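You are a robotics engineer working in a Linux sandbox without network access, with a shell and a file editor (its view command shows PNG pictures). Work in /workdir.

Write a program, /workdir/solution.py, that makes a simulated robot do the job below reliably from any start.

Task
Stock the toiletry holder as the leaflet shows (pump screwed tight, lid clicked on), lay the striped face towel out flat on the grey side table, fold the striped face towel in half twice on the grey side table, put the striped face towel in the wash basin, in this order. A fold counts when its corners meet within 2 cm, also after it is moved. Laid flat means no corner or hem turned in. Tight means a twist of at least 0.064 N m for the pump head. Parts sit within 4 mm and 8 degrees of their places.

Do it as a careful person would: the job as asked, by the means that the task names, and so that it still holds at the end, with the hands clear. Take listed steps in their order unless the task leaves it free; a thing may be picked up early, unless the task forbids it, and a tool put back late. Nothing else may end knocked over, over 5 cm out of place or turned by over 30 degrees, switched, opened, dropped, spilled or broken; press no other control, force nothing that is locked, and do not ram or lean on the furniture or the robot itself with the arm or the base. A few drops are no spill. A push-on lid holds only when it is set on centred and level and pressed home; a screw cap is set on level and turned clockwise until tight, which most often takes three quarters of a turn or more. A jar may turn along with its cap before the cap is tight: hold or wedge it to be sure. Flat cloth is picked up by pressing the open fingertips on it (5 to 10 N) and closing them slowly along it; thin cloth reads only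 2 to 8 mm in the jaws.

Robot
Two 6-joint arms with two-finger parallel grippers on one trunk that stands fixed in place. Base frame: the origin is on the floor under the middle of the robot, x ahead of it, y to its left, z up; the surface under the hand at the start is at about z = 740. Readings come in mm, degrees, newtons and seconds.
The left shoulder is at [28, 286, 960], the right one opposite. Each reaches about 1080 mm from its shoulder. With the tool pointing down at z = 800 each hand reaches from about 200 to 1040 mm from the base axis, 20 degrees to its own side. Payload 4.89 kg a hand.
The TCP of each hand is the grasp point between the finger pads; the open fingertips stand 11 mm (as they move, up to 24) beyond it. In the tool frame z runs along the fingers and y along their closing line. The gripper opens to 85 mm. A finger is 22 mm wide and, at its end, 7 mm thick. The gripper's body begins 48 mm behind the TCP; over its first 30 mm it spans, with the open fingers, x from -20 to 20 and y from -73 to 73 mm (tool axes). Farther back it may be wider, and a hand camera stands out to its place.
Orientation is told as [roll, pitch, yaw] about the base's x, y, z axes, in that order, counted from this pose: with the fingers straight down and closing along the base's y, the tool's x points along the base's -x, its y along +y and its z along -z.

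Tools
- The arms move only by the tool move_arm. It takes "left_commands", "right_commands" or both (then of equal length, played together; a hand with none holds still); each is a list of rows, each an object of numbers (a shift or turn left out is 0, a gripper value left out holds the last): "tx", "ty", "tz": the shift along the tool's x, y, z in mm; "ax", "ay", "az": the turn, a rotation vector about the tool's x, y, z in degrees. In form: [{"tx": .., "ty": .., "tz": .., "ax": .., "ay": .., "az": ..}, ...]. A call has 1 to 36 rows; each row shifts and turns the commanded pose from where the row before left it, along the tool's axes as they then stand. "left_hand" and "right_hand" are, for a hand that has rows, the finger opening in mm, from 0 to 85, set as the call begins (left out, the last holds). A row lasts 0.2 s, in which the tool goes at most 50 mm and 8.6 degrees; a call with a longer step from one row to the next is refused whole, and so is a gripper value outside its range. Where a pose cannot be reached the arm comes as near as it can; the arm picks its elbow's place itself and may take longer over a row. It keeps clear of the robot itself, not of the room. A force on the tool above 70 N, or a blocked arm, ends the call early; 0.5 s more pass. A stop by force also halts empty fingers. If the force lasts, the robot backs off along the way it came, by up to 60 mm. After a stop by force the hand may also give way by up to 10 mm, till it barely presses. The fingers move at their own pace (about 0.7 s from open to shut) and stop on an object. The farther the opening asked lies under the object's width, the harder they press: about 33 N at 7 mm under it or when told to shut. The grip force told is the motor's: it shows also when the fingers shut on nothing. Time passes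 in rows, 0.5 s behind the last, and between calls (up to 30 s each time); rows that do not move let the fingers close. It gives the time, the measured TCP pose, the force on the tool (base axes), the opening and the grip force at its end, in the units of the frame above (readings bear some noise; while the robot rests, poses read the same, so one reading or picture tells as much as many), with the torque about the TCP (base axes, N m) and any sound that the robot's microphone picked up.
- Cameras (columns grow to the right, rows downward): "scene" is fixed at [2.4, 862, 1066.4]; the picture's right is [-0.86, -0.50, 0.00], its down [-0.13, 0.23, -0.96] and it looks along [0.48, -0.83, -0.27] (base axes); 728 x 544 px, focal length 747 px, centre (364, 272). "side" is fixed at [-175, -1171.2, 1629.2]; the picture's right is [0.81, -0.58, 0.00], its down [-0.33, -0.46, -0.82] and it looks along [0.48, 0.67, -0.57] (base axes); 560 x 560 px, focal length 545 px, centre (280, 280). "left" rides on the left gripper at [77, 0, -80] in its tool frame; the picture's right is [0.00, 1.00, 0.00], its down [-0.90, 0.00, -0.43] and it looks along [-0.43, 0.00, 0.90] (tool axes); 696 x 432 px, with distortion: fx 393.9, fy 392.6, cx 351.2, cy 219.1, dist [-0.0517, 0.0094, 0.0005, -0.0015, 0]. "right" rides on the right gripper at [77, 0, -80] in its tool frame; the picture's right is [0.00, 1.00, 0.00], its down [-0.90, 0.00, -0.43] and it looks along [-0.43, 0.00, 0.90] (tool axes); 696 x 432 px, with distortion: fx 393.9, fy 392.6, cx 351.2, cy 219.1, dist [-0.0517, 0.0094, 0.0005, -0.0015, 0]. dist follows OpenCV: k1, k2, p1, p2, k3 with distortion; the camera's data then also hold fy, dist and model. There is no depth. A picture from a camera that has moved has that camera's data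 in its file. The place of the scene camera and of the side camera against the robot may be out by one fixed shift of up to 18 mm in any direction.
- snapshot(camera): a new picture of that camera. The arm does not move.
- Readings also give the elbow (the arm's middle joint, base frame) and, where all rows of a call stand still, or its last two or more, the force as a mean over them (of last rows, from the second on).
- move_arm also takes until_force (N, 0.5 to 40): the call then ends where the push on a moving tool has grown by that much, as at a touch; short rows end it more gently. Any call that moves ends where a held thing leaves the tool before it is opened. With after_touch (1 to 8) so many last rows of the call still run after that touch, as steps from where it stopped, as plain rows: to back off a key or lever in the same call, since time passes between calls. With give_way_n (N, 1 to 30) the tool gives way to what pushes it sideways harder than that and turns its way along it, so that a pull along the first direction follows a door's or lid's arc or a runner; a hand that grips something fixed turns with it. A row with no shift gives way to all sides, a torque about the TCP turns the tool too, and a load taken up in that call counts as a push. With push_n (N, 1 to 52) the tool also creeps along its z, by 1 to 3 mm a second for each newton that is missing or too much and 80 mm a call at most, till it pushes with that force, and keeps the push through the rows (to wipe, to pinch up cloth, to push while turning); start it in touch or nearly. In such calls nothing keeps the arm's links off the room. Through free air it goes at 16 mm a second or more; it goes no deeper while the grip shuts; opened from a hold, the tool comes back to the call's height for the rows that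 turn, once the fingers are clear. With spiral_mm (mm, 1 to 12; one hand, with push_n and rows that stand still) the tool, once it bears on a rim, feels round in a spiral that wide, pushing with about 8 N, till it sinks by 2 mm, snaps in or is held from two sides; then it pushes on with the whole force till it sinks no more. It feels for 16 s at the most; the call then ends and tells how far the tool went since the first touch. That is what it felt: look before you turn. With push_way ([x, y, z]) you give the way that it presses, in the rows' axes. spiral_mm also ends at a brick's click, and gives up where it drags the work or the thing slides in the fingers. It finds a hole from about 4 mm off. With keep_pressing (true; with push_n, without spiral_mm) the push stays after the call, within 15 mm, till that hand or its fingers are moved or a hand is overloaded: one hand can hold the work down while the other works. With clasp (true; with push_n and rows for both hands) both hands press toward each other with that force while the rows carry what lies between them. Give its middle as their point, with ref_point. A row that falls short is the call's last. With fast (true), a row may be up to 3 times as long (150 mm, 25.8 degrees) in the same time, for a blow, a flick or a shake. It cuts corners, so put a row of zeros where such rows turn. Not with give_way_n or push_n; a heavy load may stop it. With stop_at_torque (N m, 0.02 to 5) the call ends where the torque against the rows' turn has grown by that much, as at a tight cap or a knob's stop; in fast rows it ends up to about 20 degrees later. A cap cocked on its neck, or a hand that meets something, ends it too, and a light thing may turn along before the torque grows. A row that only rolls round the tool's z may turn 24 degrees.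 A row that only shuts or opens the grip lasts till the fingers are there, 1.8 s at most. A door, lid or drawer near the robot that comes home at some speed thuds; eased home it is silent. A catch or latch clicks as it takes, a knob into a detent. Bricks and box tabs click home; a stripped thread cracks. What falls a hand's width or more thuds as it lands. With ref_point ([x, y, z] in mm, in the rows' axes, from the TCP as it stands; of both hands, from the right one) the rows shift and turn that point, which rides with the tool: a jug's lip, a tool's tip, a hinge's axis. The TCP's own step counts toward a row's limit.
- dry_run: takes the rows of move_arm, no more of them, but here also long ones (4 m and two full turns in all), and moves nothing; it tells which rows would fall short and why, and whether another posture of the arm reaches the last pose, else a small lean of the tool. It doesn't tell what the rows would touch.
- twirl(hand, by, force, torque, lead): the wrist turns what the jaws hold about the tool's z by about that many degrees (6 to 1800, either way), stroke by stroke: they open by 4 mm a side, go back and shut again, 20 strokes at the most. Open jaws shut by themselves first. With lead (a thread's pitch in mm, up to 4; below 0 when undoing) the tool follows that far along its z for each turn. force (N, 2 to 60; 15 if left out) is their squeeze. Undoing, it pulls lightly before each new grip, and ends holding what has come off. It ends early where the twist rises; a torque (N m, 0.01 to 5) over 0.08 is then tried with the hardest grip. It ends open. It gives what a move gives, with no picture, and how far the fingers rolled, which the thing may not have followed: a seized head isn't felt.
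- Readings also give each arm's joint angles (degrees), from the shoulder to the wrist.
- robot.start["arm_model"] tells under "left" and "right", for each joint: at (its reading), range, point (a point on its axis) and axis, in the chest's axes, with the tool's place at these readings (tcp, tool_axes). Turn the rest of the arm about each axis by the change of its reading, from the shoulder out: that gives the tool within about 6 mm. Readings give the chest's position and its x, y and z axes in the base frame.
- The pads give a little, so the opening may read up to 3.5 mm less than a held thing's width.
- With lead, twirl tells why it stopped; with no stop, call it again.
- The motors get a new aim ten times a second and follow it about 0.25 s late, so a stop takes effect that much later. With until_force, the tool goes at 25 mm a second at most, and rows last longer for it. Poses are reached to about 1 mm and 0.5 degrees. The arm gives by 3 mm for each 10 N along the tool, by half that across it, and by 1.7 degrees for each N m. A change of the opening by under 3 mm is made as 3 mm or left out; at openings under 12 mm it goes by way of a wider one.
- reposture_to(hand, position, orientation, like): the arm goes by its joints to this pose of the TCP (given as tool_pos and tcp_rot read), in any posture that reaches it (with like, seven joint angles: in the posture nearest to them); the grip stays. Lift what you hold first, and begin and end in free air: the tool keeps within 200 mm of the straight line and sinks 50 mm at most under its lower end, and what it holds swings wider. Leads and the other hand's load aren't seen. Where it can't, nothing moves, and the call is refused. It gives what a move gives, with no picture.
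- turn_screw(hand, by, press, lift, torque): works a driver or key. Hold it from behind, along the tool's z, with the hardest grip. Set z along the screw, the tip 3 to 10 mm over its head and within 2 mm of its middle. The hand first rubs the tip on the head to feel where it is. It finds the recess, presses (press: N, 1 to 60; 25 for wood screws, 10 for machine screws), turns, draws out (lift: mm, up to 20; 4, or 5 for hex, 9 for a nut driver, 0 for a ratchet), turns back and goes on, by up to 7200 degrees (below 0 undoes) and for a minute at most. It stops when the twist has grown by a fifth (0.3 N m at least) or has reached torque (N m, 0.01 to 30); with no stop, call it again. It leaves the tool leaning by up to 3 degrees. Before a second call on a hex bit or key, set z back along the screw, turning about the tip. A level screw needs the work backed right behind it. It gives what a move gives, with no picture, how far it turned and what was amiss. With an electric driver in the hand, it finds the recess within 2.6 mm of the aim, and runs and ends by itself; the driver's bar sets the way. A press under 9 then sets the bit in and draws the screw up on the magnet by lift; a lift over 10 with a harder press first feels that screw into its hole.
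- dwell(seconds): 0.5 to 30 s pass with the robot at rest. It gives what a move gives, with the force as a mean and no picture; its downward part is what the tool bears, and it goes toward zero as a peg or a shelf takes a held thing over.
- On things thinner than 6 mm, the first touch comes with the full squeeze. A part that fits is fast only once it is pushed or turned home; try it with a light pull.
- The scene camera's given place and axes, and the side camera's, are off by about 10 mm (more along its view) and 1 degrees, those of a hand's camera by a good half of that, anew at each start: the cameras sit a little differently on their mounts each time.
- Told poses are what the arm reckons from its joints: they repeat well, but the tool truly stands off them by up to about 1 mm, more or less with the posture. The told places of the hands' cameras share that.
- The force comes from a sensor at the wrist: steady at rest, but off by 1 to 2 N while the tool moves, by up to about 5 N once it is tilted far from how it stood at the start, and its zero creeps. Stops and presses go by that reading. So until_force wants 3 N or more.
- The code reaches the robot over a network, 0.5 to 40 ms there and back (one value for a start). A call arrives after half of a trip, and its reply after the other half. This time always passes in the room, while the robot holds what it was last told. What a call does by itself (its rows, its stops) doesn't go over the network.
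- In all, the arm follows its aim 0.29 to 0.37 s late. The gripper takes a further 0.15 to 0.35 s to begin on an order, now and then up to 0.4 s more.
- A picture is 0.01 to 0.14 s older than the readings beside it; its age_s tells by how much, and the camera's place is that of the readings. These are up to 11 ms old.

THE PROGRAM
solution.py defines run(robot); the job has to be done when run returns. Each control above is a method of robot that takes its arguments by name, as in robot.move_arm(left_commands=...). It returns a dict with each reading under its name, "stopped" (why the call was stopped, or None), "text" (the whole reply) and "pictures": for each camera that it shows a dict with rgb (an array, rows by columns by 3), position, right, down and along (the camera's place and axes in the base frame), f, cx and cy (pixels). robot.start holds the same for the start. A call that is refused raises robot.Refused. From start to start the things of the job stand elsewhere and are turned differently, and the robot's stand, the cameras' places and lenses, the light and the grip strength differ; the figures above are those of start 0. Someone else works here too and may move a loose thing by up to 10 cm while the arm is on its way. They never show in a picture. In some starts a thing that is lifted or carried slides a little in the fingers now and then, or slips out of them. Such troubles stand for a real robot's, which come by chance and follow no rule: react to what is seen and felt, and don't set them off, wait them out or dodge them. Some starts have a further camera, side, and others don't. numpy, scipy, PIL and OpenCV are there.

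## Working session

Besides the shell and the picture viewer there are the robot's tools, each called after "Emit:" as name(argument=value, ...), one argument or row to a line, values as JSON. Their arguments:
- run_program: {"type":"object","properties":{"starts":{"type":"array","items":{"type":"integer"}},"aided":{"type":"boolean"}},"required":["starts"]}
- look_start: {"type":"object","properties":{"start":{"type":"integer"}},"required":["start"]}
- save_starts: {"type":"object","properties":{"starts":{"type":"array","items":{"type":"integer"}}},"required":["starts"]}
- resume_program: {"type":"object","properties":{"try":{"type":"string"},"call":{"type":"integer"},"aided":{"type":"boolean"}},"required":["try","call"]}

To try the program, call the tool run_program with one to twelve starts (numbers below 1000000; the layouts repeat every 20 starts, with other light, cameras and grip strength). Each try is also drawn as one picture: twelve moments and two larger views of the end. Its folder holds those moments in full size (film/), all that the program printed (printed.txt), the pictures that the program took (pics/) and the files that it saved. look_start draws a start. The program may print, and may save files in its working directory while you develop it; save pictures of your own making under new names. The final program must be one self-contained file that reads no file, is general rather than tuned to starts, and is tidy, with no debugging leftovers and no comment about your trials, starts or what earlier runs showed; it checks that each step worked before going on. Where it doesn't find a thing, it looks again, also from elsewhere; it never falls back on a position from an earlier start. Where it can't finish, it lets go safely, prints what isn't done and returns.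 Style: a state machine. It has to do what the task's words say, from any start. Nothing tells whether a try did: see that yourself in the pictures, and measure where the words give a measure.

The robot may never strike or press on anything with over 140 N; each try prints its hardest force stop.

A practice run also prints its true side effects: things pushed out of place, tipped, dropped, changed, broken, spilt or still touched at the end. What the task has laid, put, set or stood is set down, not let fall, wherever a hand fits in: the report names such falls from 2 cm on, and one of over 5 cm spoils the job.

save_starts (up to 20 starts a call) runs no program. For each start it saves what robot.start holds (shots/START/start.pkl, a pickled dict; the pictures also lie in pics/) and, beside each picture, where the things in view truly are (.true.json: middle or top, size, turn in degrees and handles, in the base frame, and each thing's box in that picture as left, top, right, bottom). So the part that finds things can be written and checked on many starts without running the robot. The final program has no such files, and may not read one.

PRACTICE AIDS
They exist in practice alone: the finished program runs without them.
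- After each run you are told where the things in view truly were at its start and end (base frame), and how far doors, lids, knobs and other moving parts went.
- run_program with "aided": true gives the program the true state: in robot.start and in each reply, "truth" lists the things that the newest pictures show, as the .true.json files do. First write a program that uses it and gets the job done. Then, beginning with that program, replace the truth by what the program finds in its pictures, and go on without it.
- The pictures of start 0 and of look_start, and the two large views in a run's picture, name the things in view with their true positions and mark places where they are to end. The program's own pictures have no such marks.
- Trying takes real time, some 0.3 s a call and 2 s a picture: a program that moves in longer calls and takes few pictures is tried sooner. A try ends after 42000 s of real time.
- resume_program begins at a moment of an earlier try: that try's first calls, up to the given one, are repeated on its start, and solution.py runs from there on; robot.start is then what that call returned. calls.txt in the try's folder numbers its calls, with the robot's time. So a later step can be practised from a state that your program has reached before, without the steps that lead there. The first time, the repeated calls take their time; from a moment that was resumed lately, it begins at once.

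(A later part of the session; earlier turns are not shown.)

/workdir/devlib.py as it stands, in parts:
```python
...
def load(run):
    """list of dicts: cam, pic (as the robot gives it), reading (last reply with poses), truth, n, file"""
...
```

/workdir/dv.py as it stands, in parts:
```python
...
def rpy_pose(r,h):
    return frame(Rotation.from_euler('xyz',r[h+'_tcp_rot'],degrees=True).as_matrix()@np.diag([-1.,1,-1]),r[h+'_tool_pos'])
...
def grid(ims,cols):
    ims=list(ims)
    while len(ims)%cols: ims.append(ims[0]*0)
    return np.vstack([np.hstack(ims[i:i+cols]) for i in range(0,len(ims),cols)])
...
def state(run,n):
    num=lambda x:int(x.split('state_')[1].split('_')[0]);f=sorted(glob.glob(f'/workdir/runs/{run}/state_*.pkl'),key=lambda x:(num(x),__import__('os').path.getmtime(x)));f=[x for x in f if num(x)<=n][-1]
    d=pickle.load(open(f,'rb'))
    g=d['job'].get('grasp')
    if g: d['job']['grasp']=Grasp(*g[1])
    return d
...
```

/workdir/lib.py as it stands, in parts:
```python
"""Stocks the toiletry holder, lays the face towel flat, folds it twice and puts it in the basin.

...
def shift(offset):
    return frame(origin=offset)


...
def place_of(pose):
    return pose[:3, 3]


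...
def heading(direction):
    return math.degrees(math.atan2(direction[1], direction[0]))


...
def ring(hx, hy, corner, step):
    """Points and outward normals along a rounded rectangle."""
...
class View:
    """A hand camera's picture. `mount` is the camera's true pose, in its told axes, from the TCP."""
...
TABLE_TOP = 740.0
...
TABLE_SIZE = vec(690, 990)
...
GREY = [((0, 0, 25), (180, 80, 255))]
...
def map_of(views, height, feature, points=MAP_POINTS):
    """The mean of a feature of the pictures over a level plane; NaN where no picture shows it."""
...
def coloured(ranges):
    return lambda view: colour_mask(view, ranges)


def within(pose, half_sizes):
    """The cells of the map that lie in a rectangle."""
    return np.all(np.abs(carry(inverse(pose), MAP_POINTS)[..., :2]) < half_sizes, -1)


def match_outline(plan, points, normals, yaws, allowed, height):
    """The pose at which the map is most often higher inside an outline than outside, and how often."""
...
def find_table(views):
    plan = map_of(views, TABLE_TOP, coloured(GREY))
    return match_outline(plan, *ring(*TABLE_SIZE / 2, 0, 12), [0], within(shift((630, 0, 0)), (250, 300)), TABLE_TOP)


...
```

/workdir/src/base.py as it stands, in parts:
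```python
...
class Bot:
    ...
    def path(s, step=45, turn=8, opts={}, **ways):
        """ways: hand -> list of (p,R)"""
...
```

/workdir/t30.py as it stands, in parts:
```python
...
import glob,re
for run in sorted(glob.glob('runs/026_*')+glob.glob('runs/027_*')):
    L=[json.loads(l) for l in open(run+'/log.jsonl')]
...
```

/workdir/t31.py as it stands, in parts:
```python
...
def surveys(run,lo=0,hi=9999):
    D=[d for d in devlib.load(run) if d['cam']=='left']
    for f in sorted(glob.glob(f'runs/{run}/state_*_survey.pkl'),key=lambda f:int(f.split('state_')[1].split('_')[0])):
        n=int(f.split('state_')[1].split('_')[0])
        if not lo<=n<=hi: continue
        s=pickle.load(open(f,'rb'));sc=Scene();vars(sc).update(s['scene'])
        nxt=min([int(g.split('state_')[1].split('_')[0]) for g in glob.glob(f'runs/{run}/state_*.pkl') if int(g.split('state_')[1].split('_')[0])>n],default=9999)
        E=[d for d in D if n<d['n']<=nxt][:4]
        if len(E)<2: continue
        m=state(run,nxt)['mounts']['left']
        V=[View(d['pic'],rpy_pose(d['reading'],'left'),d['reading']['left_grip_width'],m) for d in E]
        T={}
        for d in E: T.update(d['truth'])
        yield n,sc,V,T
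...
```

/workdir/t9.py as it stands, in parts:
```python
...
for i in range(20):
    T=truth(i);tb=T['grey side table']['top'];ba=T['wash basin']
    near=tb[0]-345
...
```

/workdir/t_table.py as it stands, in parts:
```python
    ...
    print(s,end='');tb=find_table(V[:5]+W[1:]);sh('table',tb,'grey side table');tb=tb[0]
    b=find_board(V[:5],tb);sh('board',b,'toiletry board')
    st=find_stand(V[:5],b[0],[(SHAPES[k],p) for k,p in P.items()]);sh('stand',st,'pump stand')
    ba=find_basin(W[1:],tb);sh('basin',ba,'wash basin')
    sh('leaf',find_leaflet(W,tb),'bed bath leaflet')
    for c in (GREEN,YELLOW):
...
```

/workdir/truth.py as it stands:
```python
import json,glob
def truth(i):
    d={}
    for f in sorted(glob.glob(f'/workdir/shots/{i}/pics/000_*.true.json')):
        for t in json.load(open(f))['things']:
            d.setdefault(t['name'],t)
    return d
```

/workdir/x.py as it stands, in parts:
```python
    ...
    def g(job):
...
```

```bash
cd /workdir; cat prog/30_table.py; cat > t36.py <<'E'
import sys,glob,pickle,json,numpy as np
sys.argv=sys.argv
from lib import *
from truth import truth
for r in sorted(glob.glob('runs/027_*')+glob.glob('runs/030_*')):
    s=int(r.split('start')[1]);T=truth(s%20)
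    f=sorted(glob.glob(r+'/state_*_survey.pkl'))
    if not f: continue
    d=pickle.load(open(f[0],'rb'));sc=d['scene']
    t=T['grey side table'];b=T['wash basin']
    print(r,s%20,'true',t['top'][:2],t['yaw'],'err',(place_of(sc['table'])-t['top']).round(1),round(heading(sc['table'][:3,0]),1),'| basin',np.subtract(b['centre'],t['top'])[:2],'board',np.subtract(T['toiletry board']['centre'],t['top'])[:2],'holder',np.subtract(T['toiletry holder']['centre'],t['top'])[:2],'leaflet',np.subtract(T['bed bath leaflet']['centre'],t['top'])[:2], (place_of(sc['poses']['leaflet'])-T['bed bath leaflet']['centre'])[:2].round())
E
python t36.py
```

```text
# ---------------------------------------------------------------------------------------------
# The table seen from above
# ---------------------------------------------------------------------------------------------

TABLE_SIZE = vec(690, 990)
LEAFLET_WIDTH = 420.0

GREY = [((0, 0, 25), (180, 80, 255))]
DULL = [((0, 0, 0), (180, 100, 200))]
PINK = [((150, 35, 70), (180, 170, 255)), ((0, 35, 70), (8, 170, 255))]
GREEN = [((55, 120, 20), (92, 255, 170))]
YELLOW = [((13, 125, 60), (30, 255, 255))]

MAP_CELL = 2.5
MAP_POINTS = np.stack(np.meshgrid(np.arange(100, 1150, MAP_CELL), np.arange(-750, 750, MAP_CELL), [0.0],
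                                  indexing='ij'), -1)[:, :, 0].astype(np.float32)


def map_of(views, height, feature, points=MAP_POINTS):
    """The mean of a feature of the pictures over a level plane; NaN where no picture shows it."""
    total, count = 0.0, 0.0
    for view in views:
        pixels = view.project(points + height * Z).astype(np.float32)
        seen = cv2.remap(view.clear, pixels, None, cv2.INTER_NEAREST)
        total += seen * cv2.remap(feature(view).astype(np.float32), pixels, None, cv2.INTER_LINEAR)
        count += seen
    return np.where(count > 0, total / np.maximum(count, 1), np.nan).astype(np.float32)


def brightness(view):
    return 4 * np.log(view.rgb.max(2) + 10.0)


def coloured(ranges):
    return lambda view: colour_mask(view, ranges)


def within(pose, half_sizes):
    """The cells of the map that lie in a rectangle."""
    return np.all(np.abs(carry(inverse(pose), MAP_POINTS)[..., :2]) < half_sizes, -1)


def match_outline(plan, points, normals, yaws, allowed, height):
    """The pose at which the map is most often higher inside an outline than outside, and how often."""
    rows, columns = np.nonzero(allowed)
    margin = 260
    padded = np.pad(plan, margin, constant_values=np.nan)

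    def window(offset):
        i, j = np.round(offset[:2] / MAP_CELL).astype(int) + margin
        return padded[rows.min() + i:rows.max() + i + 1, columns.min() + j:columns.max() + j + 1]

    best = (None, 0.0)
    for yaw in yaws:
        inner, outer = (carry(turn(yaw * Z), points + side * normals) for side in (-3.5, 3.5))
        score = sum(np.nan_to_num(np.clip(window(a) - window(b), -1, 1)) for a, b in zip(inner, outer))
        score = cv2.GaussianBlur(score, (3, 3), 0)[rows - rows.min(), columns - columns.min()] / len(points)
        k = score.argmax()
        if score[k] > best[1]:
            best = (shift(MAP_POINTS[rows[k], columns[k]] + height * Z) @ turn(yaw * Z), score[k])
    return best


def find_table(views):
    plan = map_of(views, TABLE_TOP, coloured(GREY))
    return match_outline(plan, *ring(*TABLE_SIZE / 2, 0, 12), [0], within(shift((630, 0, 0)), (250, 300)), TABLE_TOP)


def board_guesses(views, table):
    """Likely poses of the dark board, the best first."""
    plan = -map_of(views, BOARD_TOP, brightness)
    plan[~(map_of(views, BOARD_TOP, coloured(DULL)) > 0.7) | ~within(table, TABLE_SIZE / 2 + 10)] = np.nan
    allowed = within(table @ shift((-70, 300, 0)), (135, 130))
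    for _ in range(5):
        pose, _ = match_outline(plan, *ring(160, 120, 0, 20), range(-30, 31, 2), allowed, BOARD_TOP)
        if pose is None:
            return
        yield fit(SHAPES['board'], pose, views, spans=(5, 3), give=(0.02, 0.02, 1, 3, 3, 0.1))[0]
        allowed &= ~within(pose, (12, 12))


def find_board(views, table, others):
    """The poses of the board and of the pump's stand, which is part of it."""
    for board in board_guesses(views, table):
        stand, share = fit(SHAPES['stand'], board @ shift((-20, 6, 0)), views, others,
                           give=(0.05, 0.05, 0.1, 10, 10, 0.5))
        if share > 0.35:
            return board, stand
    return None


def find_basin(views, table):
    plan = map_of(views, TABLE_TOP + 50, coloured(PINK))
    pose, _ = match_outline(plan, *ring(160, 105, 30, 20), range(-39, 40, 3),
                            within(table @ shift((-50, -320, 0)), (250, 200)), TABLE_TOP)
    if pose is None:
        return None, 0.0
    return max((fit(SHAPES['basin'], pose @ shift((x, y, 0)), views, spans=(10, 5, 3, 2),
                    give=(0.02, 0.02, 10, 30, 30, 0.2)) for x in (-12, 0, 12) for y in (-24, -12, 0, 12)),
               key=share_of)


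def find_leaflet(views, table):
    """The leaflet's pose, at the middle of its foot. It stands on the table and leans back."""
    plan = map_of(views, TABLE_TOP, brightness)
    half = LEAFLET_WIDTH / 2
    points = [(0, y, 0) for y in np.arange(-half + 5, half, 10)] + [(x, y, 0) for x in (8, 16, 24) for y in (-half, half)]
    normals = [-X if x == 0 else np.sign(y) * Y for x, y, _ in points]
    foot, _ = match_outline(plan, np.array(points), np.array(normals), range(-20, 21),
                            within(table @ shift((120, 0, 0)), (200, 140)), TABLE_TOP)
    return foot @ turn(18 * Y)


def find_heap(views, table, ranges):
    """The middle and the radius of the largest heap of cloth of a colour on the table."""
    mask = (map_of(views, TABLE_TOP + 15, coloured(ranges)) > 0.6) & within(table, TABLE_SIZE / 2 - 10)
    count, labels, stats, _ = cv2.connectedComponentsWithStats(cv2.erode(mask.astype(np.uint8), np.ones((5, 5))))
    if count < 2 or stats[1:, cv2.CC_STAT_AREA].max() < 600:
        return None
    points = MAP_POINTS[labels == 1 + stats[1:, cv2.CC_STAT_AREA].argmax()]
    (x, y), radius = cv2.minEnclosingCircle(np.ascontiguousarray(points[:, :2]))
    return vec(x, y, TABLE_TOP), radius


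def surroundings(table, board, heaps):
    """Rough shapes of what stands around the parts: both tables, the board, heaps of cloth."""
    placed = [(Shape(block(*TABLE_SIZE, -60, 0), block(1400, 600, -60, 44, y=TABLE_SIZE[1] / 2 + 325)), table),
              (SHAPES['board'], board)]
    for middle, radius, height in heaps:
        placed.append((Shape(drum(1.5 * radius, 0, 35, soft=15), drum(radius, 0, height, soft=30)), shift(middle)))
    return placed

runs/027_start40 0 true [610.0, -120.0] -90.0 err [-5.  5.  0.] 0.0 | basin [-165. -325.] board [-152.  345.] holder [-19. 317.] leaflet [218.  -7.] [-96.   7.]
runs/027_start41 1 true [560.0, -120.0] -90.0 err [-2.5  2.5  0. ] 0.0 | basin [ -89. -330.] board [-150.  345.] holder [-50. 345.] leaflet [224. -10.] [-94.  -8.]
runs/027_start43 3 true [660.0, -70.0] -90.0 err [-2.5  2.5  0. ] 0.0 | basin [-149. -352.] board [-152.  353.] holder [ -4. 275.] leaflet [201.  28.] [-94.   2.]
runs/027_start44 4 true [710.0, -70.0] -90.0 err [-2.5  2.5  0. ] 0.0 | basin [ -71. -360.] board [-150.  345.] holder [-58. 313.] leaflet [199.  -3.] [-94.  -7.]
runs/027_start46 6 true [660.0, 30.0] -90.0 err [-2.5  2.5  0. ] 0.0 | basin [-152. -343.] board [-150.  345.] holder [-50. 345.] leaflet [202.  16.] [-92. -18.]
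runs/027_start50 10 true [660.0, 30.0] -90.0 err [-2.5  2.5  0. ] 0.0 | basin [-107. -336.] board [-139.  346.] holder [-39. 344.] leaflet [195.   9.] [-95.   8.]
runs/027_start51 11 true [560.0, -20.0] -90.0 err [0.  2.5 0. ] 0.0 | basin [-155. -327.] board [-152.  348.] holder [-21. 273.] leaflet [213.  10.] [-96.   2.]
runs/027_start53 13 true [610.0, -20.0] -90.0 err [0.  2.5 0. ] 0.0 | basin [ -94. -340.] board [-150.  345.] holder [-50. 345.] leaflet [203.  -7.] [-93. -10.]
runs/027_start54 14 true [710.0, 30.0] -90.0 err [-2.5  5.   0. ] 0.0 | basin [-139. -354.] board [-150.  345.] holder [-27. 277.] leaflet [209.  -2.] [-94.  -3.]
runs/027_start55 15 true [610.0, -70.0] -90.0 err [-2.5  5.   0. ] 0.0 | basin [ -82. -359.] board [-150.  345.] holder [ -9. 361.] leaflet [200.  -6.] [-92. -22.]
runs/027_start58 18 true [560.0, -70.0] -90.0 err [0.  2.5 0. ] 0.0 | basin [-134. -348.] board [-150.  345.] holder [-38. 371.] leaflet [189.  23.] [-94.  -8.]
runs/027_start59 19 true [660.0, 30.0] -90.0 err [-2.5  2.5  0. ] 0.0 | basin [-127. -341.] board [-150.  345.] holder [-11. 313.] leaflet [196.  -9.] [-94.   6.]
runs/030_start61 1 true [560.0, -120.0] -90.0 err [-2.5  5.   0. ] 0.0 | basin [ -89. -330.] board [-150.  345.] holder [-50. 345.] leaflet [224. -10.] [-94.  -5.]
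runs/030_start62 2 true [610.0, -20.0] -90.0 err [-2.5  5.   0. ] 0.0 | basin [-120. -375.] board [-140.  351.] holder [-40. 343.] leaflet [165.   2.] [-92. -12.]
runs/030_start63 3 true [660.0, -70.0] -90.0 err [-2.5  5.   0. ] 0.0 | basin [-149. -352.] board [-152.  353.] holder [ -4. 275.] leaflet [201.  28.] [-94.  -0.]
runs/030_start65 5 true [660.0, 30.0] -90.0 err [0. 5. 0.] 0.0 | basin [-148. -345.] board [-150.  345.] holder [-46. 326.] leaflet [230.  -5.] [-92.   2.]
runs/030_start67 7 true [660.0, -70.0] -90.0 err [-2.5  5.   0. ] 0.0 | basin [ -97. -347.] board [-150.  345.] holder [-57. 384.] leaflet [219.  13.] [-94.  -6.]
runs/030_start68 8 true [660.0, -70.0] -90.0 err [0.  2.5 0. ] 0.0 | basin [-135. -323.] board [-147.  349.] holder [-47. 352.] leaflet [229.  19.] [-94.  -4.]
runs/030_start69 9 true [660.0, 30.0] -90.0 err [-2.5  0.   0. ] 0.0 | basin [ -95. -348.] board [-121.  346.] holder [-21. 350.] leaflet [185.   5.] [-95. -12.]
runs/030_start72 12 true [610.0, -20.0] -90.0 err [-2.5  5.   0. ] 0.0 | basin [ -87. -345.] board [-139.  346.] holder [-39. 345.] leaflet [181.  10.] [-94.   8.]
runs/030_start73 13 true [610.0, -20.0] -90.0 err [-2.5  7.5  0. ] 0.0 | basin [ -94. -340.] board [-150.  345.] holder [-50. 345.] leaflet [203.  -7.] [-93. -20.]
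runs/030_start74 14 true [710.0, 30.0] -90.0 err [-5. 80.  0.] 0.0 | basin [-139. -354.] board [-150.  345.] holder [-27. 277.] leaflet [209.  -2.] [-94.  -3.]
runs/030_start76 16 true [610.0, 30.0] -90.0 err [0. 5. 0.] 0.0 | basin [ -23. -368.] board [-150.  345.] holder [-20. 346.] leaflet [131. -11.] [-94.  -9.]
runs/030_start77 17 true [710.0, -20.0] -90.0 err [-2.5  5.   0. ] 0.0 | basin [-109. -357.] board [-150.  345.] holder [-50. 345.] leaflet [140.  11.] [-92.  -8.]
```

```bash
cd /workdir; cat prog/55_scene.py; sed -n 1,140p prog/60_stock.py
```

```text
# ---------------------------------------------------------------------------------------------
# What is known about the table
# ---------------------------------------------------------------------------------------------

# How far a thing is expected to have turned about, and shifted along, three axes.
SLIDING = (0.03, 0.03, 5, 8, 8, 0.03)
ANYHOW = (10, 10, 10, 10, 10, 10)


def note(*words):
    print(*words)


class Scene:
    def __init__(self):
        self.table = self.board = None
        self.heaps = []
        self.poses = {}
        self.seated = {}  # each seated part's pose in its parent's frame
        self.fastened = set()

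    def things(self, *without):
        return [(SHAPES[name], pose) for name, pose in self.poses.items() if name not in without]

    def bodies(self, *without):
        return Bodies(surroundings(self.table, self.board, self.heaps) + self.things(*without))

    def without_leaflet(self, view):
        """Blanks out the leaflet, whose paper and drawings have the colours of the things."""
        face = [(0, y, z) for y in np.linspace(-222, 222, 40) for z in np.linspace(0, 310, 30)]
        view.blank(carry(self.poses['leaflet'], face))
        return view

    def centre(self):
        """The place to look at: between the holder and the parts that are still to go into it."""
        if 'holder' not in self.poses:
            return carry(self.table, (-140, 345, 15))
        holder = place_of(self.poses['holder'])
        loose = [place_of(self.poses[name]) for name in SEATS if name in self.poses and name not in self.seated]
        return (holder + np.mean(loose or [holder], 0)) / 2 + 20 * Z

    def riders(self, name):
        return [child for child in self.seated if SEATS[child].parent == name]

    def put(self, name, pose):
        """Notes a thing's pose; what is seated on it goes along."""
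        self.poses[name] = pose
        if name in self.seated:
            self.seated[name] = inverse(self.poses[SEATS[name].parent]) @ pose
        for child in self.riders(name):
            self.put(child, pose @ self.seated[child])

    def forget(self, name):
        """Drops a loose part's pose, so that the next survey seeks it anew."""
        if name not in self.seated:
            del self.poses[name]

    def seat(self, name, pose):
        """Notes that a part is in its seat, turned about the seat's axis as in the pose."""
        seat, parent = SEATS[name], self.poses[SEATS[name].parent]
        sunk = seat.travel * (name in self.fastened)
        self.seated[name] = shift(seat.offset - sunk * Z) @ turn(heading(parent[:3, :3].T @ pose[:3, 0]) * Z)
        self.put(name, parent @ self.seated[name])

    def agreement(self, name, pose, views, others):
        """The share of the thing's surface in sight that has its colour."""
        points = carry(pose, SHAPES[name].shell(-0.7, 200))
        seen, right = 0, 0
        for view in views:
            pixels = view.project(points)
            free = View.read(view.clear, pixels) > 0
            if others:
                free &= ~Bodies(others).hide(points, view.eye)
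            seen += free.sum()
            right += View.read(colour_mask(view, COLOURS[name]).astype(np.uint8), pixels)[free].sum()
        return (right + 5) / (seen + 10)

    def track(self, name, views):
        """Refines a thing's pose; says whether the pictures bear it out."""
        if name not in self.poses:
            return False
        shape, before, others = SHAPES[name], self.poses[name], self.things(name)
        pose, share = fit(shape, before, views, others, (4, 2, 2), ANYHOW)
        if share < 1.5 * LEAST_SHARE[name]:
            pose, share = max((pose, share), fit(shape, before, views, others, (12, 6, 3, 2), ANYHOW), key=share_of)
        if self.riders(name):  # it is partly hidden, and keeps its tilt unless the pictures clearly say otherwise
            slid = fit(shape, before, views, others, (6, 3, 2), SLIDING, before[:3, :3])
            pose, share = slid if share_of(slid) > share - 0.04 else (pose, share)
        note('  track', name, round(share, 2), round(self.agreement(name, pose, views, others), 2) if share > 0 else 0, share > 0 and (place_of(pose) - place_of(self.poses[name])).round(1))
        if share < LEAST_SHARE[name] or share < 0.6 and self.agreement(name, pose, views, others) < 0.3:
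            return False
        self.put(name, pose)
        return True

    def sits(self, name, views):
        """Whether a part is down in its seat: the pictures show it neither perched on it nor gone."""
        shape, seat, others = SHAPES[name], self.poses[name], self.things(name)
        level, share = fit(shape, seat, views, others, (4, 2, 2), SLIDING, seat[:3, :3])
        _, best = fit(shape, seat, views, others, (12, 6, 3, 2), ANYHOW)
        across = norm((carry(inverse(self.poses[SEATS[name].parent]), place_of(level)) - SEATS[name].offset)[:2])
        note('  sits', name, round(share, 2), round(best, 2), round(across, 1), round(self.agreement(name, level, views, others), 2))
        if best > share + 0.17 or share < LEAST_SHARE[name] and self.agreement(name, seat, views, others) < 0.3:
            return False
        if share > LEAST_SHARE[name] and across < 2.5:
            self.put(name, level)
        return share < 0.5 or across < 3.8

    def confirm(self, name, view, held=()):
        """Checks from close by that a thing is where it was, and splits a small difference."""
        shape, before, others = SHAPES[name], self.poses[name], self.things(name) + list(held)
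        pose, share = fit(shape, before, [view], others, (12, 6, 4), SLIDING)
        if share == OUT_OF_SIGHT:
            return True
        old, new = (carry(place, shape.shell(0, 300)) for place in (before, pose))
        seen = View.read(view.clear, view.project(old)) > 0
        aside = np.sum(norm(np.cross(new - old, unit(old - view.eye))) * seen) / max(seen.sum(), 1)
        way = place_of(pose) - place_of(before)
        note('  confirm', name, round(share, 2), round(self.agreement(name, before, [view], others), 2), round(aside, 1), way.round(1), turn_between(before, pose).round(1))
        if share < 0.35:
            return self.agreement(name, before, [view], others) > 0.35
        if norm(way) < 2.5:
            self.put(name, shift(way / 2) @ before @ turn(turn_between(before, pose) / 2))
        return aside < 4

    def locate(self, views, centre):
        """Finds the holder and all parts; returns the names of those that were not found."""
        views = [self.without_leaflet(view) for view in views]
        if not self.track('holder', views) and self.search(['holder'], views, centre):
            return ['holder']
        missing = []
        for name in reversed(SEATS):
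            if name in self.seated and (self.riders(name) or self.sits(name, views)):
                continue
            self.seated.pop(name, None)
            if not self.track(name, views):
                self.poses.pop(name, None)
                missing.append(name)
        return self.search(missing, views, centre)

    def search(self, missing, views, centre):
        """Seeks things near a place and in their seats; returns the names of those that were not found."""
        finder, lost = Finder(views, centre, 260) if missing else None, set(missing)
        for name in (name for name in COLOURS if name in missing):
            others = self.things(name, *(self.seated if name == 'holder' else ()))
            pose, share = finder.find(name, others)
            if share < LEAST_SHARE[name] + 0.08 and name != 'holder':
                pose, share = max((pose, share), finder.find(name, others, FRAME_TOP), key=share_of)
            note('  find', name, round(share, 2))
            if share > LEAST_SHARE[name]:
                self.put(name, pose)
                lost.remove(name)
        for name, seat in SEATS.items():
            if name in self.seated or seat.parent not in self.poses:
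                continue
            if name in lost:
                self.poses[name] = seat_poses(name, self.poses[seat.parent])[0]
                if self.track(name, views):
                    lost.remove(name)
                else:
                    del self.poses[name]
            if name in self.poses and self.near_seat(name):
                self.seat(name, self.poses[name])
        return [name for name in missing if name in lost]

    def near_seat(self, name):
        seat, pose = SEATS[name], self.poses[name]
        seats = seat_poses(name, self.poses[seat.parent])
        offset = carry(inverse(seats[0]), place_of(pose))
        if seat.turns is ANY_TURN:
            angle = angle_between(seats[0][:3, 2], pose[:3, 2])
        else:
            angle = min(norm(turn_between(other, pose)) for other in seats)
        if norm(offset[:2]) < 20: note('  misfit', name, offset.round(1), round(angle, 1))
        slack = 2.5 if name in self.fastened else 1
        return (norm(offset[:2]) < 3.5 * slack and angle < 6.5 * slack
                and -4 * slack - seat.travel < offset[2] < max(3, seat.depth / 4) * slack)

# ---------------------------------------------------------------------------------------------
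# The job, as a state machine: each state does one step and returns the next state
# ---------------------------------------------------------------------------------------------

PARKED = {'left': tool_pose((420, 520, 1100)), 'right': tool_pose((420, -520, 1100))}
ROUND_VIEWS = ((-90, 10), (0, -10), (0, 45), (90, 10))
TIGHT = 0.105  # N m, well over what the task asks
LEAST_TURN = 150.0  # a pump that is tight sooner sits cocked on the neck
MOST_TAKES = 12  # of one part


def clicked(sounds):
    return 'snap' in sounds or 'click' in sounds


class Stocking:
    """The states that stock the holder, all with the left hand."""

    def __init__(self, robot):
        self.hands, self.scene = Hands(robot), Scene()
        self.arm = self.hands.arms['left']
        self.part = self.grasp = self.goal = self.origin = None
        self.holding = self.direct = False
        self.shunned, self.takes = [], collections.Counter()
        self.turned = 0.0

    def move(self, *poses, **options):
        """A move that nothing should stop."""
        stopped = self.hands.go(*poses, **options)
        if stopped:
            raise Setback(f'the hand was stopped: {stopped}')

    def fly(self, opening=85.0, **goals):
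        """Moves empty hands between poses high above the things."""
        ways = {hand: self.hands.arms[hand].sweep(self.hands.pose(hand), goal, 4) for hand, goal in goals.items()}
        if self.hands.follow(ways, step=130, twist=24, rest=2, fast=True, opening=opening):
            raise Setback('a hand was stopped on its way')

    def travel(self, goal, opening=None):
        """Brings the left hand, and the part that it holds, over everything in its way."""
        start, bodies = self.hands.pose(), self.scene.bodies(self.holding and self.part)
        points = hand_points(round(max(self.hands.width(), opening or 0) / 5) * 5)
        if self.holding:
            points = np.vstack([points, carry(inverse(self.grasp.tool), SHAPES[self.part].shell(0, 200))])

        def gaps(pose):
            return vec(bodies.gaps(carry(pose, points)).min(), self.arm.wrist_gap(bodies, pose))

        wanted = np.minimum(np.minimum(gaps(start), gaps(goal)) - 2, 15)
        count = 2 + int(max(norm(place_of(goal) - place_of(start)) / 25, norm(turn_between(start, goal)) / 12))
        for level in [0, *(max(start[2, 3], goal[2, 3]) + np.arange(0, 200, 25))]:
            first, last = (raised(pose, max(level - pose[2, 3], 0)) for pose in (start, goal))
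            way = self.arm.sweep(first, last, count)
            if all(np.all(gaps(pose) > wanted) for pose in way):
                break
        way = [first] * int(first[2, 3] > start[2, 3] + 1) + way[1:-1:2] + [last] + [goal] * int(last[2, 3] > goal[2, 3] + 1)
        pace = {} if self.holding else {'step': 90, 'twist': 22, 'fast': True}
        self.move(*way, rest=2, opening=opening, **pace)
        if not self.hands.arrived(goal):
            raise Setback('the hand fell short of its goal')

    def rise(self, hand='left', height=960.0):
        pose = self.hands.pose(hand)
        if pose[2, 3] < height - 5:
            self.hands.go(raised(pose, height - pose[2, 3]), hand=hand)

    def look_round(self, centre, distance=370, stances=ROUND_VIEWS, hand='left'):
        views = []
        for yaw, pitch in stances[::-1] if self.hands.wrist(hand) > 0 else stances:
            poses = (viewpoint(centre, distance, yaw * part, pitch * part + 25 * (1 - part)) for part in (1, 0.6, 0.3, 0))
            pose = next((pose for pose in poses if self.hands.arms[hand].strain(pose) < math.inf), None)
            if pose is not None:
                self.fly(**{hand: pose})
                views.append(self.hands.snapshot(hand))
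        return views

    def map_table(self):
        scene = self.scene
        self.fly(right=raised(self.hands.pose('right'), 40))
        self.fly(right=PARKED['right'])
        views = self.look_round(vec(540, -20, TABLE_TOP), 480, [(-70, 10), (0, 10), (70, 10)])
        near_views = self.look_round(vec(470, 300, TABLE_TOP), 520, [(0, 25)])
        scene.table, _ = find_table(views + near_views)
        centre = scene.centre()
        near_views += self.look_round(centre)
        views += near_views
        self.hands.calibrate('left', views)
        scene.table, _ = find_table(views)
        scene.poses['leaflet'] = find_leaflet(views, scene.table)
        heaps = [(find_heap(views, scene.table, colour), height) for colour, height in ((GREEN, 112), (YELLOW, 70))]
        scene.heaps = [(*heap, height) for heap, height in heaps if heap]
        missing = scene.locate(near_views, centre)
        found = find_board(near_views, scene.table, scene.things())
        if found is None:
            raise Setback('the board was not found')
        scene.board, scene.poses['stand'] = found
        note('mapped', len(views), missing)
        return 'survey' if missing else self.choose_step()

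    def survey(self):
        """Looks at all the parts; for any that is not to be seen, looks from other places too."""
        self.rise()
        centre = self.scene.centre()
        views = self.look_round(centre)
        self.hands.calibrate('left', views)
        missing = self.scene.locate(views, centre)
        for x, y in ((-220, 380), (-140, 170), (-10, 345), (-200, -100)):
            if missing:
                centre = carry(self.scene.table, (x, y, 15))
                views = [self.scene.without_leaflet(view) for view in self.look_round(centre, 330)]
                missing = self.scene.search(missing, views, centre)
        if missing:
            raise Setback('not found: ' + ', '.join(missing))
        self.scene.fastened &= set(self.scene.seated)
        return self.choose_step()

    def choose_step(self):
        """The state for the leaflet's first step that is not done."""
        for name in SEATS:
            self.part = name
            if name not in self.scene.seated:
                return 'take'
            if SEATS[name].travel and name not in self.scene.fastened:
                return 'screw' if name == 'pump' else 'press'
        return 'map_towel'

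    def plan_shift(self, name, useful):
        """Plans to move a part to a handy place on the board; says whether there is a way."""
        bodies, pose = self.scene.bodies(name), self.scene.poses[name]
        picks = picks_of(self.arm, bodies, name, pose, HOLDS[name] + SHIFTING_HOLDS[name], self.shunned)
        picks = list(itertools.islice(picks, 40))
        for place in handy_places(bodies, name, pose, self.scene.board) if picks else ():
            cost, grasp, goal = plan_move(self.arm, bodies, pose, picks, [place])
            if grasp and useful(place):
                self.part, self.grasp, self.goal = name, grasp, goal
                note('shift', name, round(cost, 1), grasp.width, place_of(place), round(heading(place[:3, 2])))
                return True
        return False
```

```bash
cd /workdir; cat t10.py; cat t31.py | head -40; cat dv.py | head -60
```

```text
from dv import *
import lib,types
lib.note=print
class R: pass
def job_at(run,n):
    s=state(run,n);r=R();r.start=s['start'];j=Job(r);vars(j.scene).update(s['scene']);j.spot=s['job']['spot'];j.hands.mounts=s['mounts'];return j
def views_at(j,run,n,k=2):
    D=[d for d in devlib.load(run) if d['n']>=n][:k]
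    V=[View(d['pic'],rpy_pose(d['reading'],d['cam']),d['reading'][d['cam']+'_grip_width'],j.hands.mounts[d['cam']]) for d in D]
    for v in V: j.scene.without_leaflet(v)
    return V,D
if __name__=='__main__':
  for st,n in ((0,36),(3,36),(11,36),(16,36),(2,65),(5,65),(16,52),(14,52),(3,52),(0,52),(11,52)):
    run=f'017_start{st}';j=job_at(run,n+1);V,D=views_at(j,run,n)
    t=time.time();o=j.outline(V);tips,tools=j.choose_tips(o)
    print(st,n,o.whole,round(time.time()-t,2),{h:(tips[h].place[:2].round().tolist(),round(heading(tools[h][:3,1])-90),round(j.clearance(h,tools[h],40))) for h in tips})
from dv import *
import sys
face = [(0, y, z) for y in np.linspace(-222, 222, 9) for z in np.linspace(0, 310, 9)]
def surveys(run,lo=0,hi=9999):
    D=[d for d in devlib.load(run) if d['cam']=='left']
    for f in sorted(glob.glob(f'runs/{run}/state_*_survey.pkl'),key=lambda f:int(f.split('state_')[1].split('_')[0])):
        n=int(f.split('state_')[1].split('_')[0])
        if not lo<=n<=hi: continue
        s=pickle.load(open(f,'rb'));sc=Scene();vars(sc).update(s['scene'])
        nxt=min([int(g.split('state_')[1].split('_')[0]) for g in glob.glob(f'runs/{run}/state_*.pkl') if int(g.split('state_')[1].split('_')[0])>n],default=9999)
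        E=[d for d in D if n<d['n']<=nxt][:4]
        if len(E)<2: continue
        m=state(run,nxt)['mounts']['left']
        V=[View(d['pic'],rpy_pose(d['reading'],'left'),d['reading']['left_grip_width'],m) for d in E]
        T={}
        for d in E: T.update(d['truth'])
        yield n,sc,V,T
if __name__=='__main__':
  for n,sc,V,T in surveys('027_start54',220,560):
    for v in V: v.blank(carry(sc.poses['leaflet'],face))
    F=Finder(V,sc.centre(),260);t=T['soap dish'];out=[]
    for floor in (BOARD_TOP,BOARD_TOP+15):
        t0=time.time();p,sh=F.find('dish',sc.things('dish'),floor)
        out.append(None if p is None else (round(sh,2),(carry(p,SHAPES['dish'].middle)-t['centre']).round(1).tolist(),round(angle_between(p[:3,2],Z)),round(time.time()-t0,1)))
    tp=shift(t['centre'])@turn(t['yaw']*Z)@shift(-SHAPES['dish'].middle)
    print(n,out,'true',round(fit(SHAPES['dish'],tp,V,sc.things('dish'),(2,2))[1],2))
from lib import *
import lib,devlib,json,time
np.set_printoptions(suppress=True,precision=2,linewidth=200)
def rpy_pose(r,h):
    return frame(Rotation.from_euler('xyz',r[h+'_tcp_rot'],degrees=True).as_matrix()@np.diag([-1.,1,-1]),r[h+'_tool_pos'])
def views_of(run,cam='left'):
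    D=[d for d in devlib.load(run) if d['cam']==cam]
    T={}
    for d in D:
        for k,t in d['truth'].items(): T.setdefault(k,t)
    return [View(d['pic'],rpy_pose(d['reading'],cam),d['reading'][cam+'_grip_width']) for d in D],T
def draw(view,placed,scale=2,box=None,colour=(0,0,255)):
    im=cv2.resize(view.rgb[:,:,::-1],None,fx=scale,fy=scale,interpolation=cv2.INTER_CUBIC)
    B=Bodies(placed)
    for s,p in placed:
        pts=carry(p,s.outline(carry(inverse(p),view.eye))[0]);uv=view.project(pts)
        ok=(View.read(view.clear,uv)>0)&~B.hide(pts,view.eye)
        for u in (uv[ok]+.5)*scale-.5: cv2.circle(im,tuple(int(a) for a in (u*16).round()),12,colour,-1,cv2.LINE_AA,4)
    if box is not None:
        c=(view.project(np.array(box[0],float))*scale).astype(int);h=box[1]
        im=cv2.copyMakeBorder(im,3*h,3*h,3*h,3*h,0);c=np.clip(c,-h,None)+3*h;im=im[c[1]-h:c[1]+h,c[0]-h:c[0]+h]
        if im.shape[:2]!=(2*h,2*h): im=np.zeros((2*h,2*h,3),np.uint8)
    return im
def grid(ims,cols):
    ims=list(ims)
    while len(ims)%cols: ims.append(ims[0]*0)
    return np.vstack([np.hstack(ims[i:i+cols]) for i in range(0,len(ims),cols)])
NAMES=dict(holder='toiletry holder',bottle='body wash bottle',pump='pump head',dish='soap dish',soap='guest soap',beaker='sipping beaker',lid='spout lid',stand='pump stand')
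import pickle,glob
def state(run,n):
    num=lambda x:int(x.split('state_')[1].split('_')[0]);f=sorted(glob.glob(f'/workdir/runs/{run}/state_*.pkl'),key=lambda x:(num(x),__import__('os').path.getmtime(x)));f=[x for x in f if num(x)<=n][-1]
    d=pickle.load(open(f,'rb'))
    g=d['job'].get('grasp')
    if g: d['job']['grasp']=Grasp(*g[1])
    return d
def view_at(run,n,cam='left'):
    """first snapshot at or after call n"""
    D=[d for d in devlib.load(run) if d['cam']==cam and d['n']>=n][0];s=state(run,D['n'])
    v=View(D['pic'],rpy_pose(D['reading'],cam),D['reading'][cam+'_grip_width'],s['mounts'][cam]);v.truth=D['truth'];v.n=D['n']
    return v,s
```

```bash
cd /workdir; export OMP_NUM_THREADS=1 OPENBLAS_NUM_THREADS=1; cat > t37.py <<'E'
from dv import *
from truth import truth
import os
def first_views(run):
    f=f'v/first_{run}.pkl'
    if os.path.exists(f): return pickle.load(open(f,'rb'))
    L=[]
    n1=min(int(g.split('state_')[1].split('_')[0]) for g in glob.glob(f'runs/{run}/state_*.pkl') if 'map_table' not in g)
    m=state(run,n1)['mounts']['left']
    D=[d for d in devlib.load(run) if d['cam']=='left' and d['n']<=n1]
    L=[(d['pic'],rpy_pose(d['reading'],'left'),d['reading']['left_grip_width'],m) for d in D]
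    pickle.dump(L,open(f,'wb'));return L
if __name__=='__main__':
    ims=[]
    for run in ('030_start74','027_start54','030_start73'):
        V=[View(*a) for a in first_views(run)]
        plan=map_of(V,TABLE_TOP,coloured(GREY))
        rgb=np.dstack([map_of(V,TABLE_TOP,lambda v:v.rgb[...,k]) for k in (2,1,0)])
        t=truth(int(run.split('start')[1])%20)['grey side table']['top']
        for im in (np.nan_to_num(rgb).astype(np.uint8),np.dstack([np.nan_to_num(plan*255,nan=100)]*3).astype(np.uint8)):
            im=np.ascontiguousarray(im)
            a=((np.array(t[:2])-TABLE_SIZE/2-(100,-750))/2.5).astype(int);b=((np.array(t[:2])+TABLE_SIZE/2-(100,-750))/2.5).astype(int)
            cv2.rectangle(im,(int(a[1]),int(a[0])),(int(b[1]),int(b[0])),(0,0,255),1)
            ims.append(im[::-1,::-1])
        print(run,len(V),find_table(V))
    cv2.imwrite('v/table74.png',grid(ims,2))
E
python t37.py
```

```text
030_start74 8 (array([[  1.,   0.,   0., 705.],
       [  0.,   1.,   0.,  60.],
       [  0.,   0.,   1., 740.],
       [  0.,   0.,   0.,   1.]]), np.float32(0.18545365))
027_start54 8 (array([[  1. ,   0. ,   0. , 707.5],
       [  0. ,   1. ,   0. ,  35. ],
       [  0. ,   0. ,   1. , 740. ],
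       [  0. ,   0. ,   0. ,   1. ]]), np.float32(0.27698806))
030_start73 8 (array([[  1. ,   0. ,   0. , 607.5],
       [  0. ,   1. ,   0. , -12.5],
       [  0. ,   0. ,   1. , 740. ],
       [  0. ,   0. ,   0. ,   1. ]]), np.float32(0.22115847))
```

View /workdir/v/table74.png

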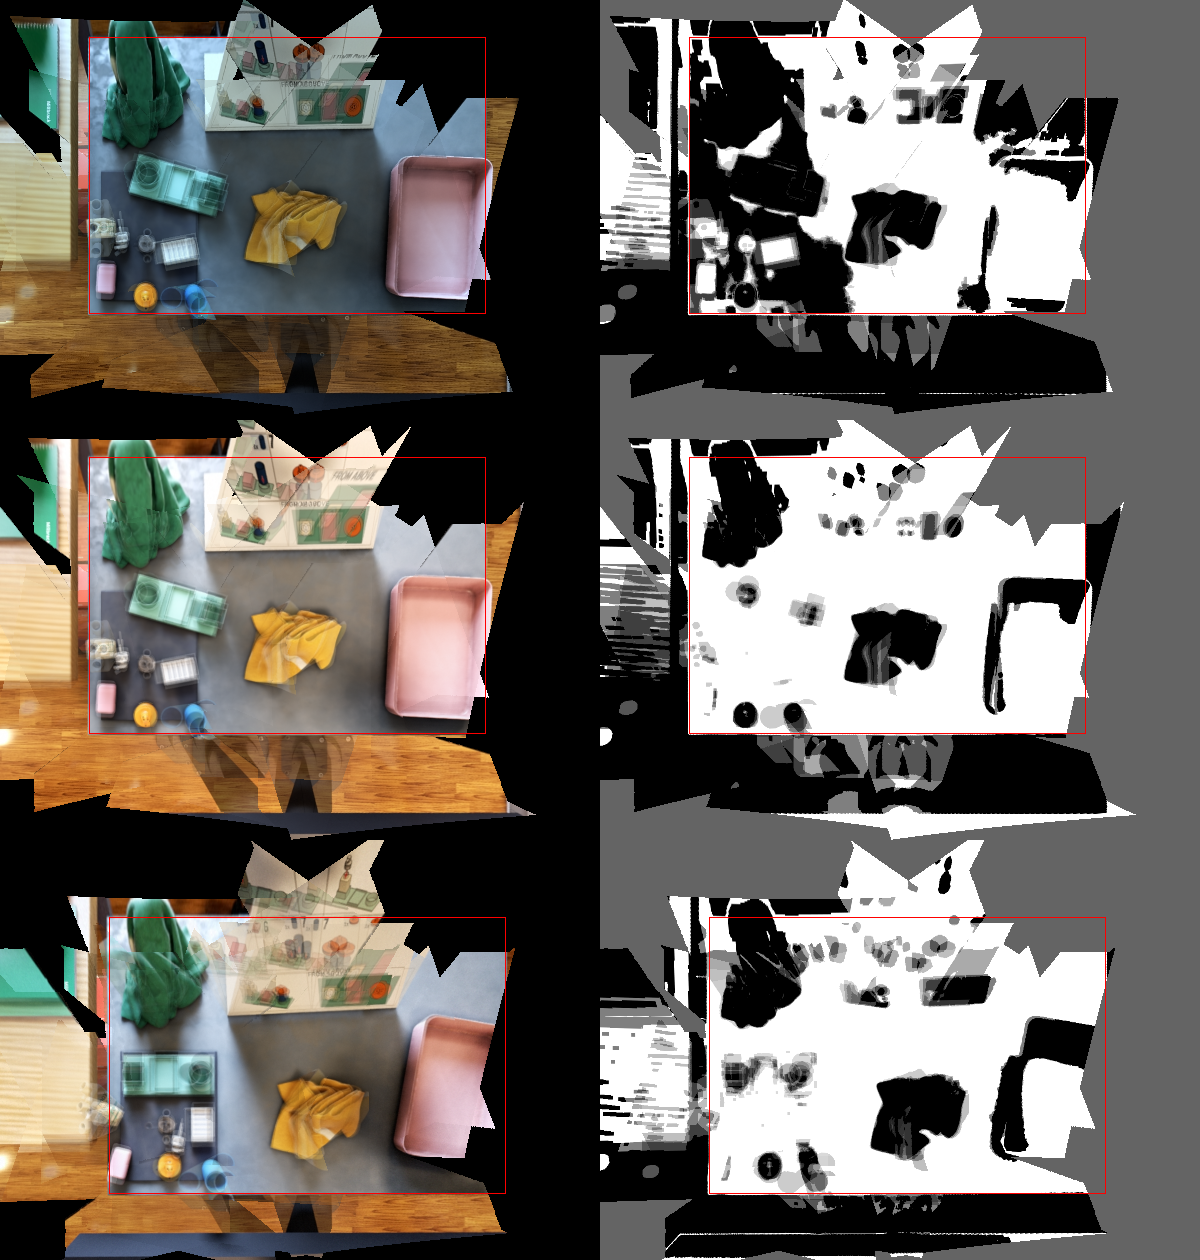

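```bash
cd /workdir; export OMP_NUM_THREADS=1 OPENBLAS_NUM_THREADS=1; cat > t38.py <<'E'
from t37 import *
import sys
def cool(k,cap):
    def f(view):
        red,_,blue=np.moveaxis(view.rgb+10.0,2,0)
        return k*np.minimum(np.log(blue/red),cap)
    return f
runs=sorted(os.path.basename(r) for r in glob.glob('runs/027_*')+glob.glob('runs/030_*')+glob.glob('runs/015_*'))[int(sys.argv[1])::2]
for run in runs:
    try: A=first_views(run)
    except Exception as e: print(run,'x',e);continue
    t=truth(int(run.split('start')[1])%20)['grey side table']['top'];out=[]
    for V in ([View(*a[:3]) for a in A[:4]],[View(*a) for a in A]):
      for feat in (coloured(GREY),cool(3,9),cool(6,9)):
        plan=map_of(V,TABLE_TOP,feat)
        al=within(shift((630, 0, 0)), (250, 300))
        p,s=match_outline(plan,*ring(*TABLE_SIZE/2,0,12),[0],al,TABLE_TOP)
        p2,s2=match_outline(plan,*ring(*TABLE_SIZE/2,0,12),[0],al&~within(shift(t),(15,15)),TABLE_TOP)
        e=(place_of(p)-t)[:2]
        out.append(f'({e[0]:3.0f},{e[1]:3.0f}) {s:.2f}/{s2:.2f}')
    print(run,' | '.join(out),flush=True)
E
(python t38.py 0 > o1.txt & python t38.py 1 > o2.txt; wait); cat o1.txt o2.txt | sort
```

```text
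015_start21 (  2,  8) 0.17/0.13 | (  2,  8) 0.30/0.26 | (  2,  8) 0.32/0.28 | (  0,  5) 0.21/0.13 | ( -2,  5) 0.35/0.26 | ( -2,  5) 0.38/0.28
015_start22 ( -5,  5) 0.23/0.13 | ( -5,  5) 0.37/0.22 | ( -5,  5) 0.41/0.26 | ( -2,  2) 0.25/0.16 | ( -2,  2) 0.37/0.23 | ( -2,  2) 0.41/0.26
015_start23 (-22, -2) 0.15/0.15 | (-22, -2) 0.30/0.30 | (-22, -2) 0.34/0.34 | ( -2,  2) 0.23/0.16 | ( -2,  2) 0.38/0.25 | ( -2,  2) 0.41/0.28
015_start25 (-10,  0) 0.28/0.17 | (-10,  0) 0.40/0.29 | (-10,  0) 0.43/0.33 | ( -2,  5) 0.26/0.15 | ( -5,  5) 0.37/0.24 | ( -2,  5) 0.41/0.25
015_start27 (-18, 12) 0.19/0.19 | (-20, 12) 0.35/0.35 | (-18, 12) 0.37/0.37 | ( -2,  5) 0.17/0.12 | ( -2,  8) 0.32/0.21 | ( -2,  8) 0.35/0.23
015_start28 (  2,  2) 0.22/0.12 | (  0,  5) 0.38/0.24 | (  0,  5) 0.42/0.29 | ( -2,  2) 0.26/0.16 | ( -2,  5) 0.39/0.24 | ( -2,  5) 0.42/0.29
015_start29 (  2,  5) 0.20/0.14 | (  2,  5) 0.36/0.26 | (  2,  5) 0.40/0.28 | (  0,  2) 0.23/0.16 | ( -2,  5) 0.38/0.27 | (  0,  5) 0.41/0.28
015_start31 (-10,  8) 0.15/0.11 | ( -8,  8) 0.24/0.20 | ( -8,  8) 0.27/0.22 | ( -5,  5) 0.23/0.14 | ( -5,  5) 0.32/0.22 | ( -2,  5) 0.33/0.25
015_start32 ( -8,  8) 0.18/0.12 | (-10,  8) 0.28/0.18 | (-10,  8) 0.29/0.20 | ( -2,  5) 0.20/0.12 | ( -5,  5) 0.29/0.18 | ( -5,  5) 0.30/0.21
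015_start35 (-12, 10) 0.17/0.16 | (-12, 10) 0.31/0.30 | (-12, 10) 0.33/0.32 | ( -5,  5) 0.19/0.13 | ( -5,  5) 0.32/0.22 | ( -2,  5) 0.36/0.23
015_start36 ( -8,  2) 0.15/0.10 | ( -8,  2) 0.25/0.16 | ( -8,  2) 0.26/0.17 | ( -2,  5) 0.17/0.11 | ( -5,  5) 0.25/0.16 | ( -5,  5) 0.26/0.20
015_start37 (-15,  8) 0.16/0.16 | (-15,  5) 0.33/0.33 | (-15,  5) 0.37/0.37 | ( -2,  5) 0.21/0.15 | ( -2,  5) 0.36/0.23 | ( -2,  5) 0.40/0.27
027_start40 (-10,  8) 0.20/0.15 | (-12,  5) 0.25/0.25 | (-12,  5) 0.29/0.26 | ( -5,  5) 0.25/0.17 | ( -5,  5) 0.39/0.30 | ( -5,  5) 0.43/0.31
027_start41 ( -5, -2) 0.19/0.11 | ( -8, 25) 0.19/0.19 | ( -8,  2) 0.18/0.18 | ( -2,  2) 0.31/0.21 | ( -2,  2) 0.42/0.34 | ( -2,  2) 0.47/0.36
027_start43 ( -2,  2) 0.22/0.14 | ( -2,245) 0.27/0.27 | ( -2,245) 0.30/0.30 | ( -2,  2) 0.25/0.18 | ( -2,  2) 0.41/0.29 | ( -2,  2) 0.46/0.34
027_start44 (  0, 15) 0.16/0.16 | (  0, 10) 0.27/0.21 | (  0, 10) 0.31/0.25 | ( -2,  2) 0.27/0.20 | ( -2,  5) 0.41/0.28 | ( -2,  5) 0.45/0.32
027_start46 ( -8,  2) 0.24/0.14 | ( -8,  2) 0.39/0.24 | ( -8,  2) 0.43/0.29 | ( -2,  2) 0.26/0.19 | ( -2,  2) 0.45/0.30 | ( -2,  0) 0.50/0.33
027_start50 ( -8, -5) 0.25/0.14 | ( -8, -5) 0.37/0.23 | ( -8, -5) 0.41/0.27 | ( -2,  2) 0.33/0.21 | ( -2,  2) 0.51/0.30 | ( -2,  2) 0.56/0.33
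027_start51 ( -5,  2) 0.24/0.15 | ( -8,  2) 0.36/0.22 | ( -8,  2) 0.37/0.23 | (  0,  2) 0.32/0.24 | ( -2,  2) 0.51/0.35 | ( -2,  2) 0.54/0.37
027_start53 (  8, -2) 0.26/0.19 | (  8, -2) 0.41/0.28 | (  8, -2) 0.43/0.31 | (  0,  2) 0.27/0.19 | ( -2,  2) 0.45/0.28 | ( -2,  2) 0.49/0.31
027_start54 (  2,  8) 0.18/0.13 | (  2, 10) 0.28/0.24 | (  2, 10) 0.31/0.27 | ( -2,  5) 0.28/0.19 | ( -2,  5) 0.46/0.30 | ( -2,  2) 0.51/0.33
027_start55 (  2,  8) 0.18/0.12 | (  0, 10) 0.25/0.24 | (  0, 12) 0.29/0.28 | ( -2,  5) 0.25/0.19 | ( -2,  5) 0.39/0.28 | ( -2,  5) 0.44/0.33
027_start58 (-12, 10) 0.20/0.18 | (-15, 12) 0.33/0.33 | (-15, 12) 0.36/0.36 | (  0,  2) 0.30/0.18 | ( -2,  5) 0.48/0.35 | ( -2,  5) 0.51/0.40
027_start59 ( -5,  8) 0.21/0.16 | ( -8, 10) 0.33/0.26 | ( -8, 10) 0.35/0.29 | ( -2,  2) 0.35/0.20 | ( -5,  2) 0.48/0.28 | ( -5,  2) 0.54/0.34
030_start61 ( 12, 15) 0.13/0.13 | ( 10, 12) 0.20/0.18 | ( 10, 10) 0.21/0.19 | ( -2,  5) 0.30/0.18 | ( -2,  5) 0.42/0.26 | ( -2,  5) 0.45/0.29
030_start62 ( -8, 10) 0.20/0.15 | (-10, 12) 0.33/0.30 | (-10, 12) 0.34/0.32 | ( -2,  2) 0.27/0.18 | ( -2,  5) 0.50/0.31 | ( -2,  2) 0.53/0.34
030_start63 (-12, 12) 0.16/0.14 | (-10, 10) 0.27/0.22 | (-10, 10) 0.31/0.27 | ( -2,  5) 0.22/0.18 | ( -2,  5) 0.36/0.28 | ( -2,  5) 0.40/0.32
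030_start65 (  8,  5) 0.17/0.15 | (  5, 10) 0.29/0.28 | (  5, 10) 0.35/0.31 | (  0,  5) 0.29/0.21 | ( -2,  5) 0.46/0.29 | (  0,  2) 0.49/0.32
030_start67 ( -2,  0) 0.18/0.12 | ( -5,  2) 0.31/0.26 | ( -5,  2) 0.34/0.28 | ( -2,  5) 0.25/0.17 | ( -2,  5) 0.44/0.29 | ( -2,  5) 0.48/0.33
030_start68 ( -8, -5) 0.16/0.12 | (-10, -5) 0.24/0.18 | (-10, -5) 0.29/0.22 | (  0,  2) 0.26/0.15 | ( -2,  5) 0.35/0.28 | ( -2,  2) 0.40/0.31
030_start69 (-12,  8) 0.18/0.17 | (-12,  8) 0.28/0.27 | (-12,  8) 0.30/0.29 | ( -2,  0) 0.27/0.18 | ( -5,  2) 0.45/0.28 | ( -5,  0) 0.50/0.33
030_start72 (-12, -8) 0.19/0.18 | (-15, -8) 0.23/0.23 | (  8, -8) 0.24/0.24 | ( -2,  5) 0.26/0.18 | ( -2,  5) 0.40/0.29 | ( -2,  2) 0.43/0.30
030_start73 (  0, -2) 0.20/0.15 | (  0,  0) 0.35/0.26 | (  0,  0) 0.39/0.30 | ( -2,  8) 0.22/0.17 | ( -2,  8) 0.43/0.30 | ( -2,  8) 0.48/0.35
030_start74 (-12, 12) 0.16/0.13 | (-10, 10) 0.26/0.23 | (-10, 10) 0.27/0.27 | ( -5, 30) 0.19/0.19 | ( -5,  2) 0.41/0.29 | ( -5,  2) 0.45/0.32
030_start76 (  0,  8) 0.19/0.13 | (  0, 10) 0.29/0.23 | (  0, 10) 0.32/0.26 | (  0,  5) 0.30/0.19 | ( -2,  5) 0.48/0.33 | ( -2,  5) 0.50/0.37
030_start77 ( -8,  5) 0.20/0.13 | (-10,  5) 0.28/0.24 | (-10,  5) 0.31/0.28 | ( -2,  5) 0.27/0.18 | ( -2,  5) 0.41/0.26 | ( -2,  5) 0.42/0.26
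```

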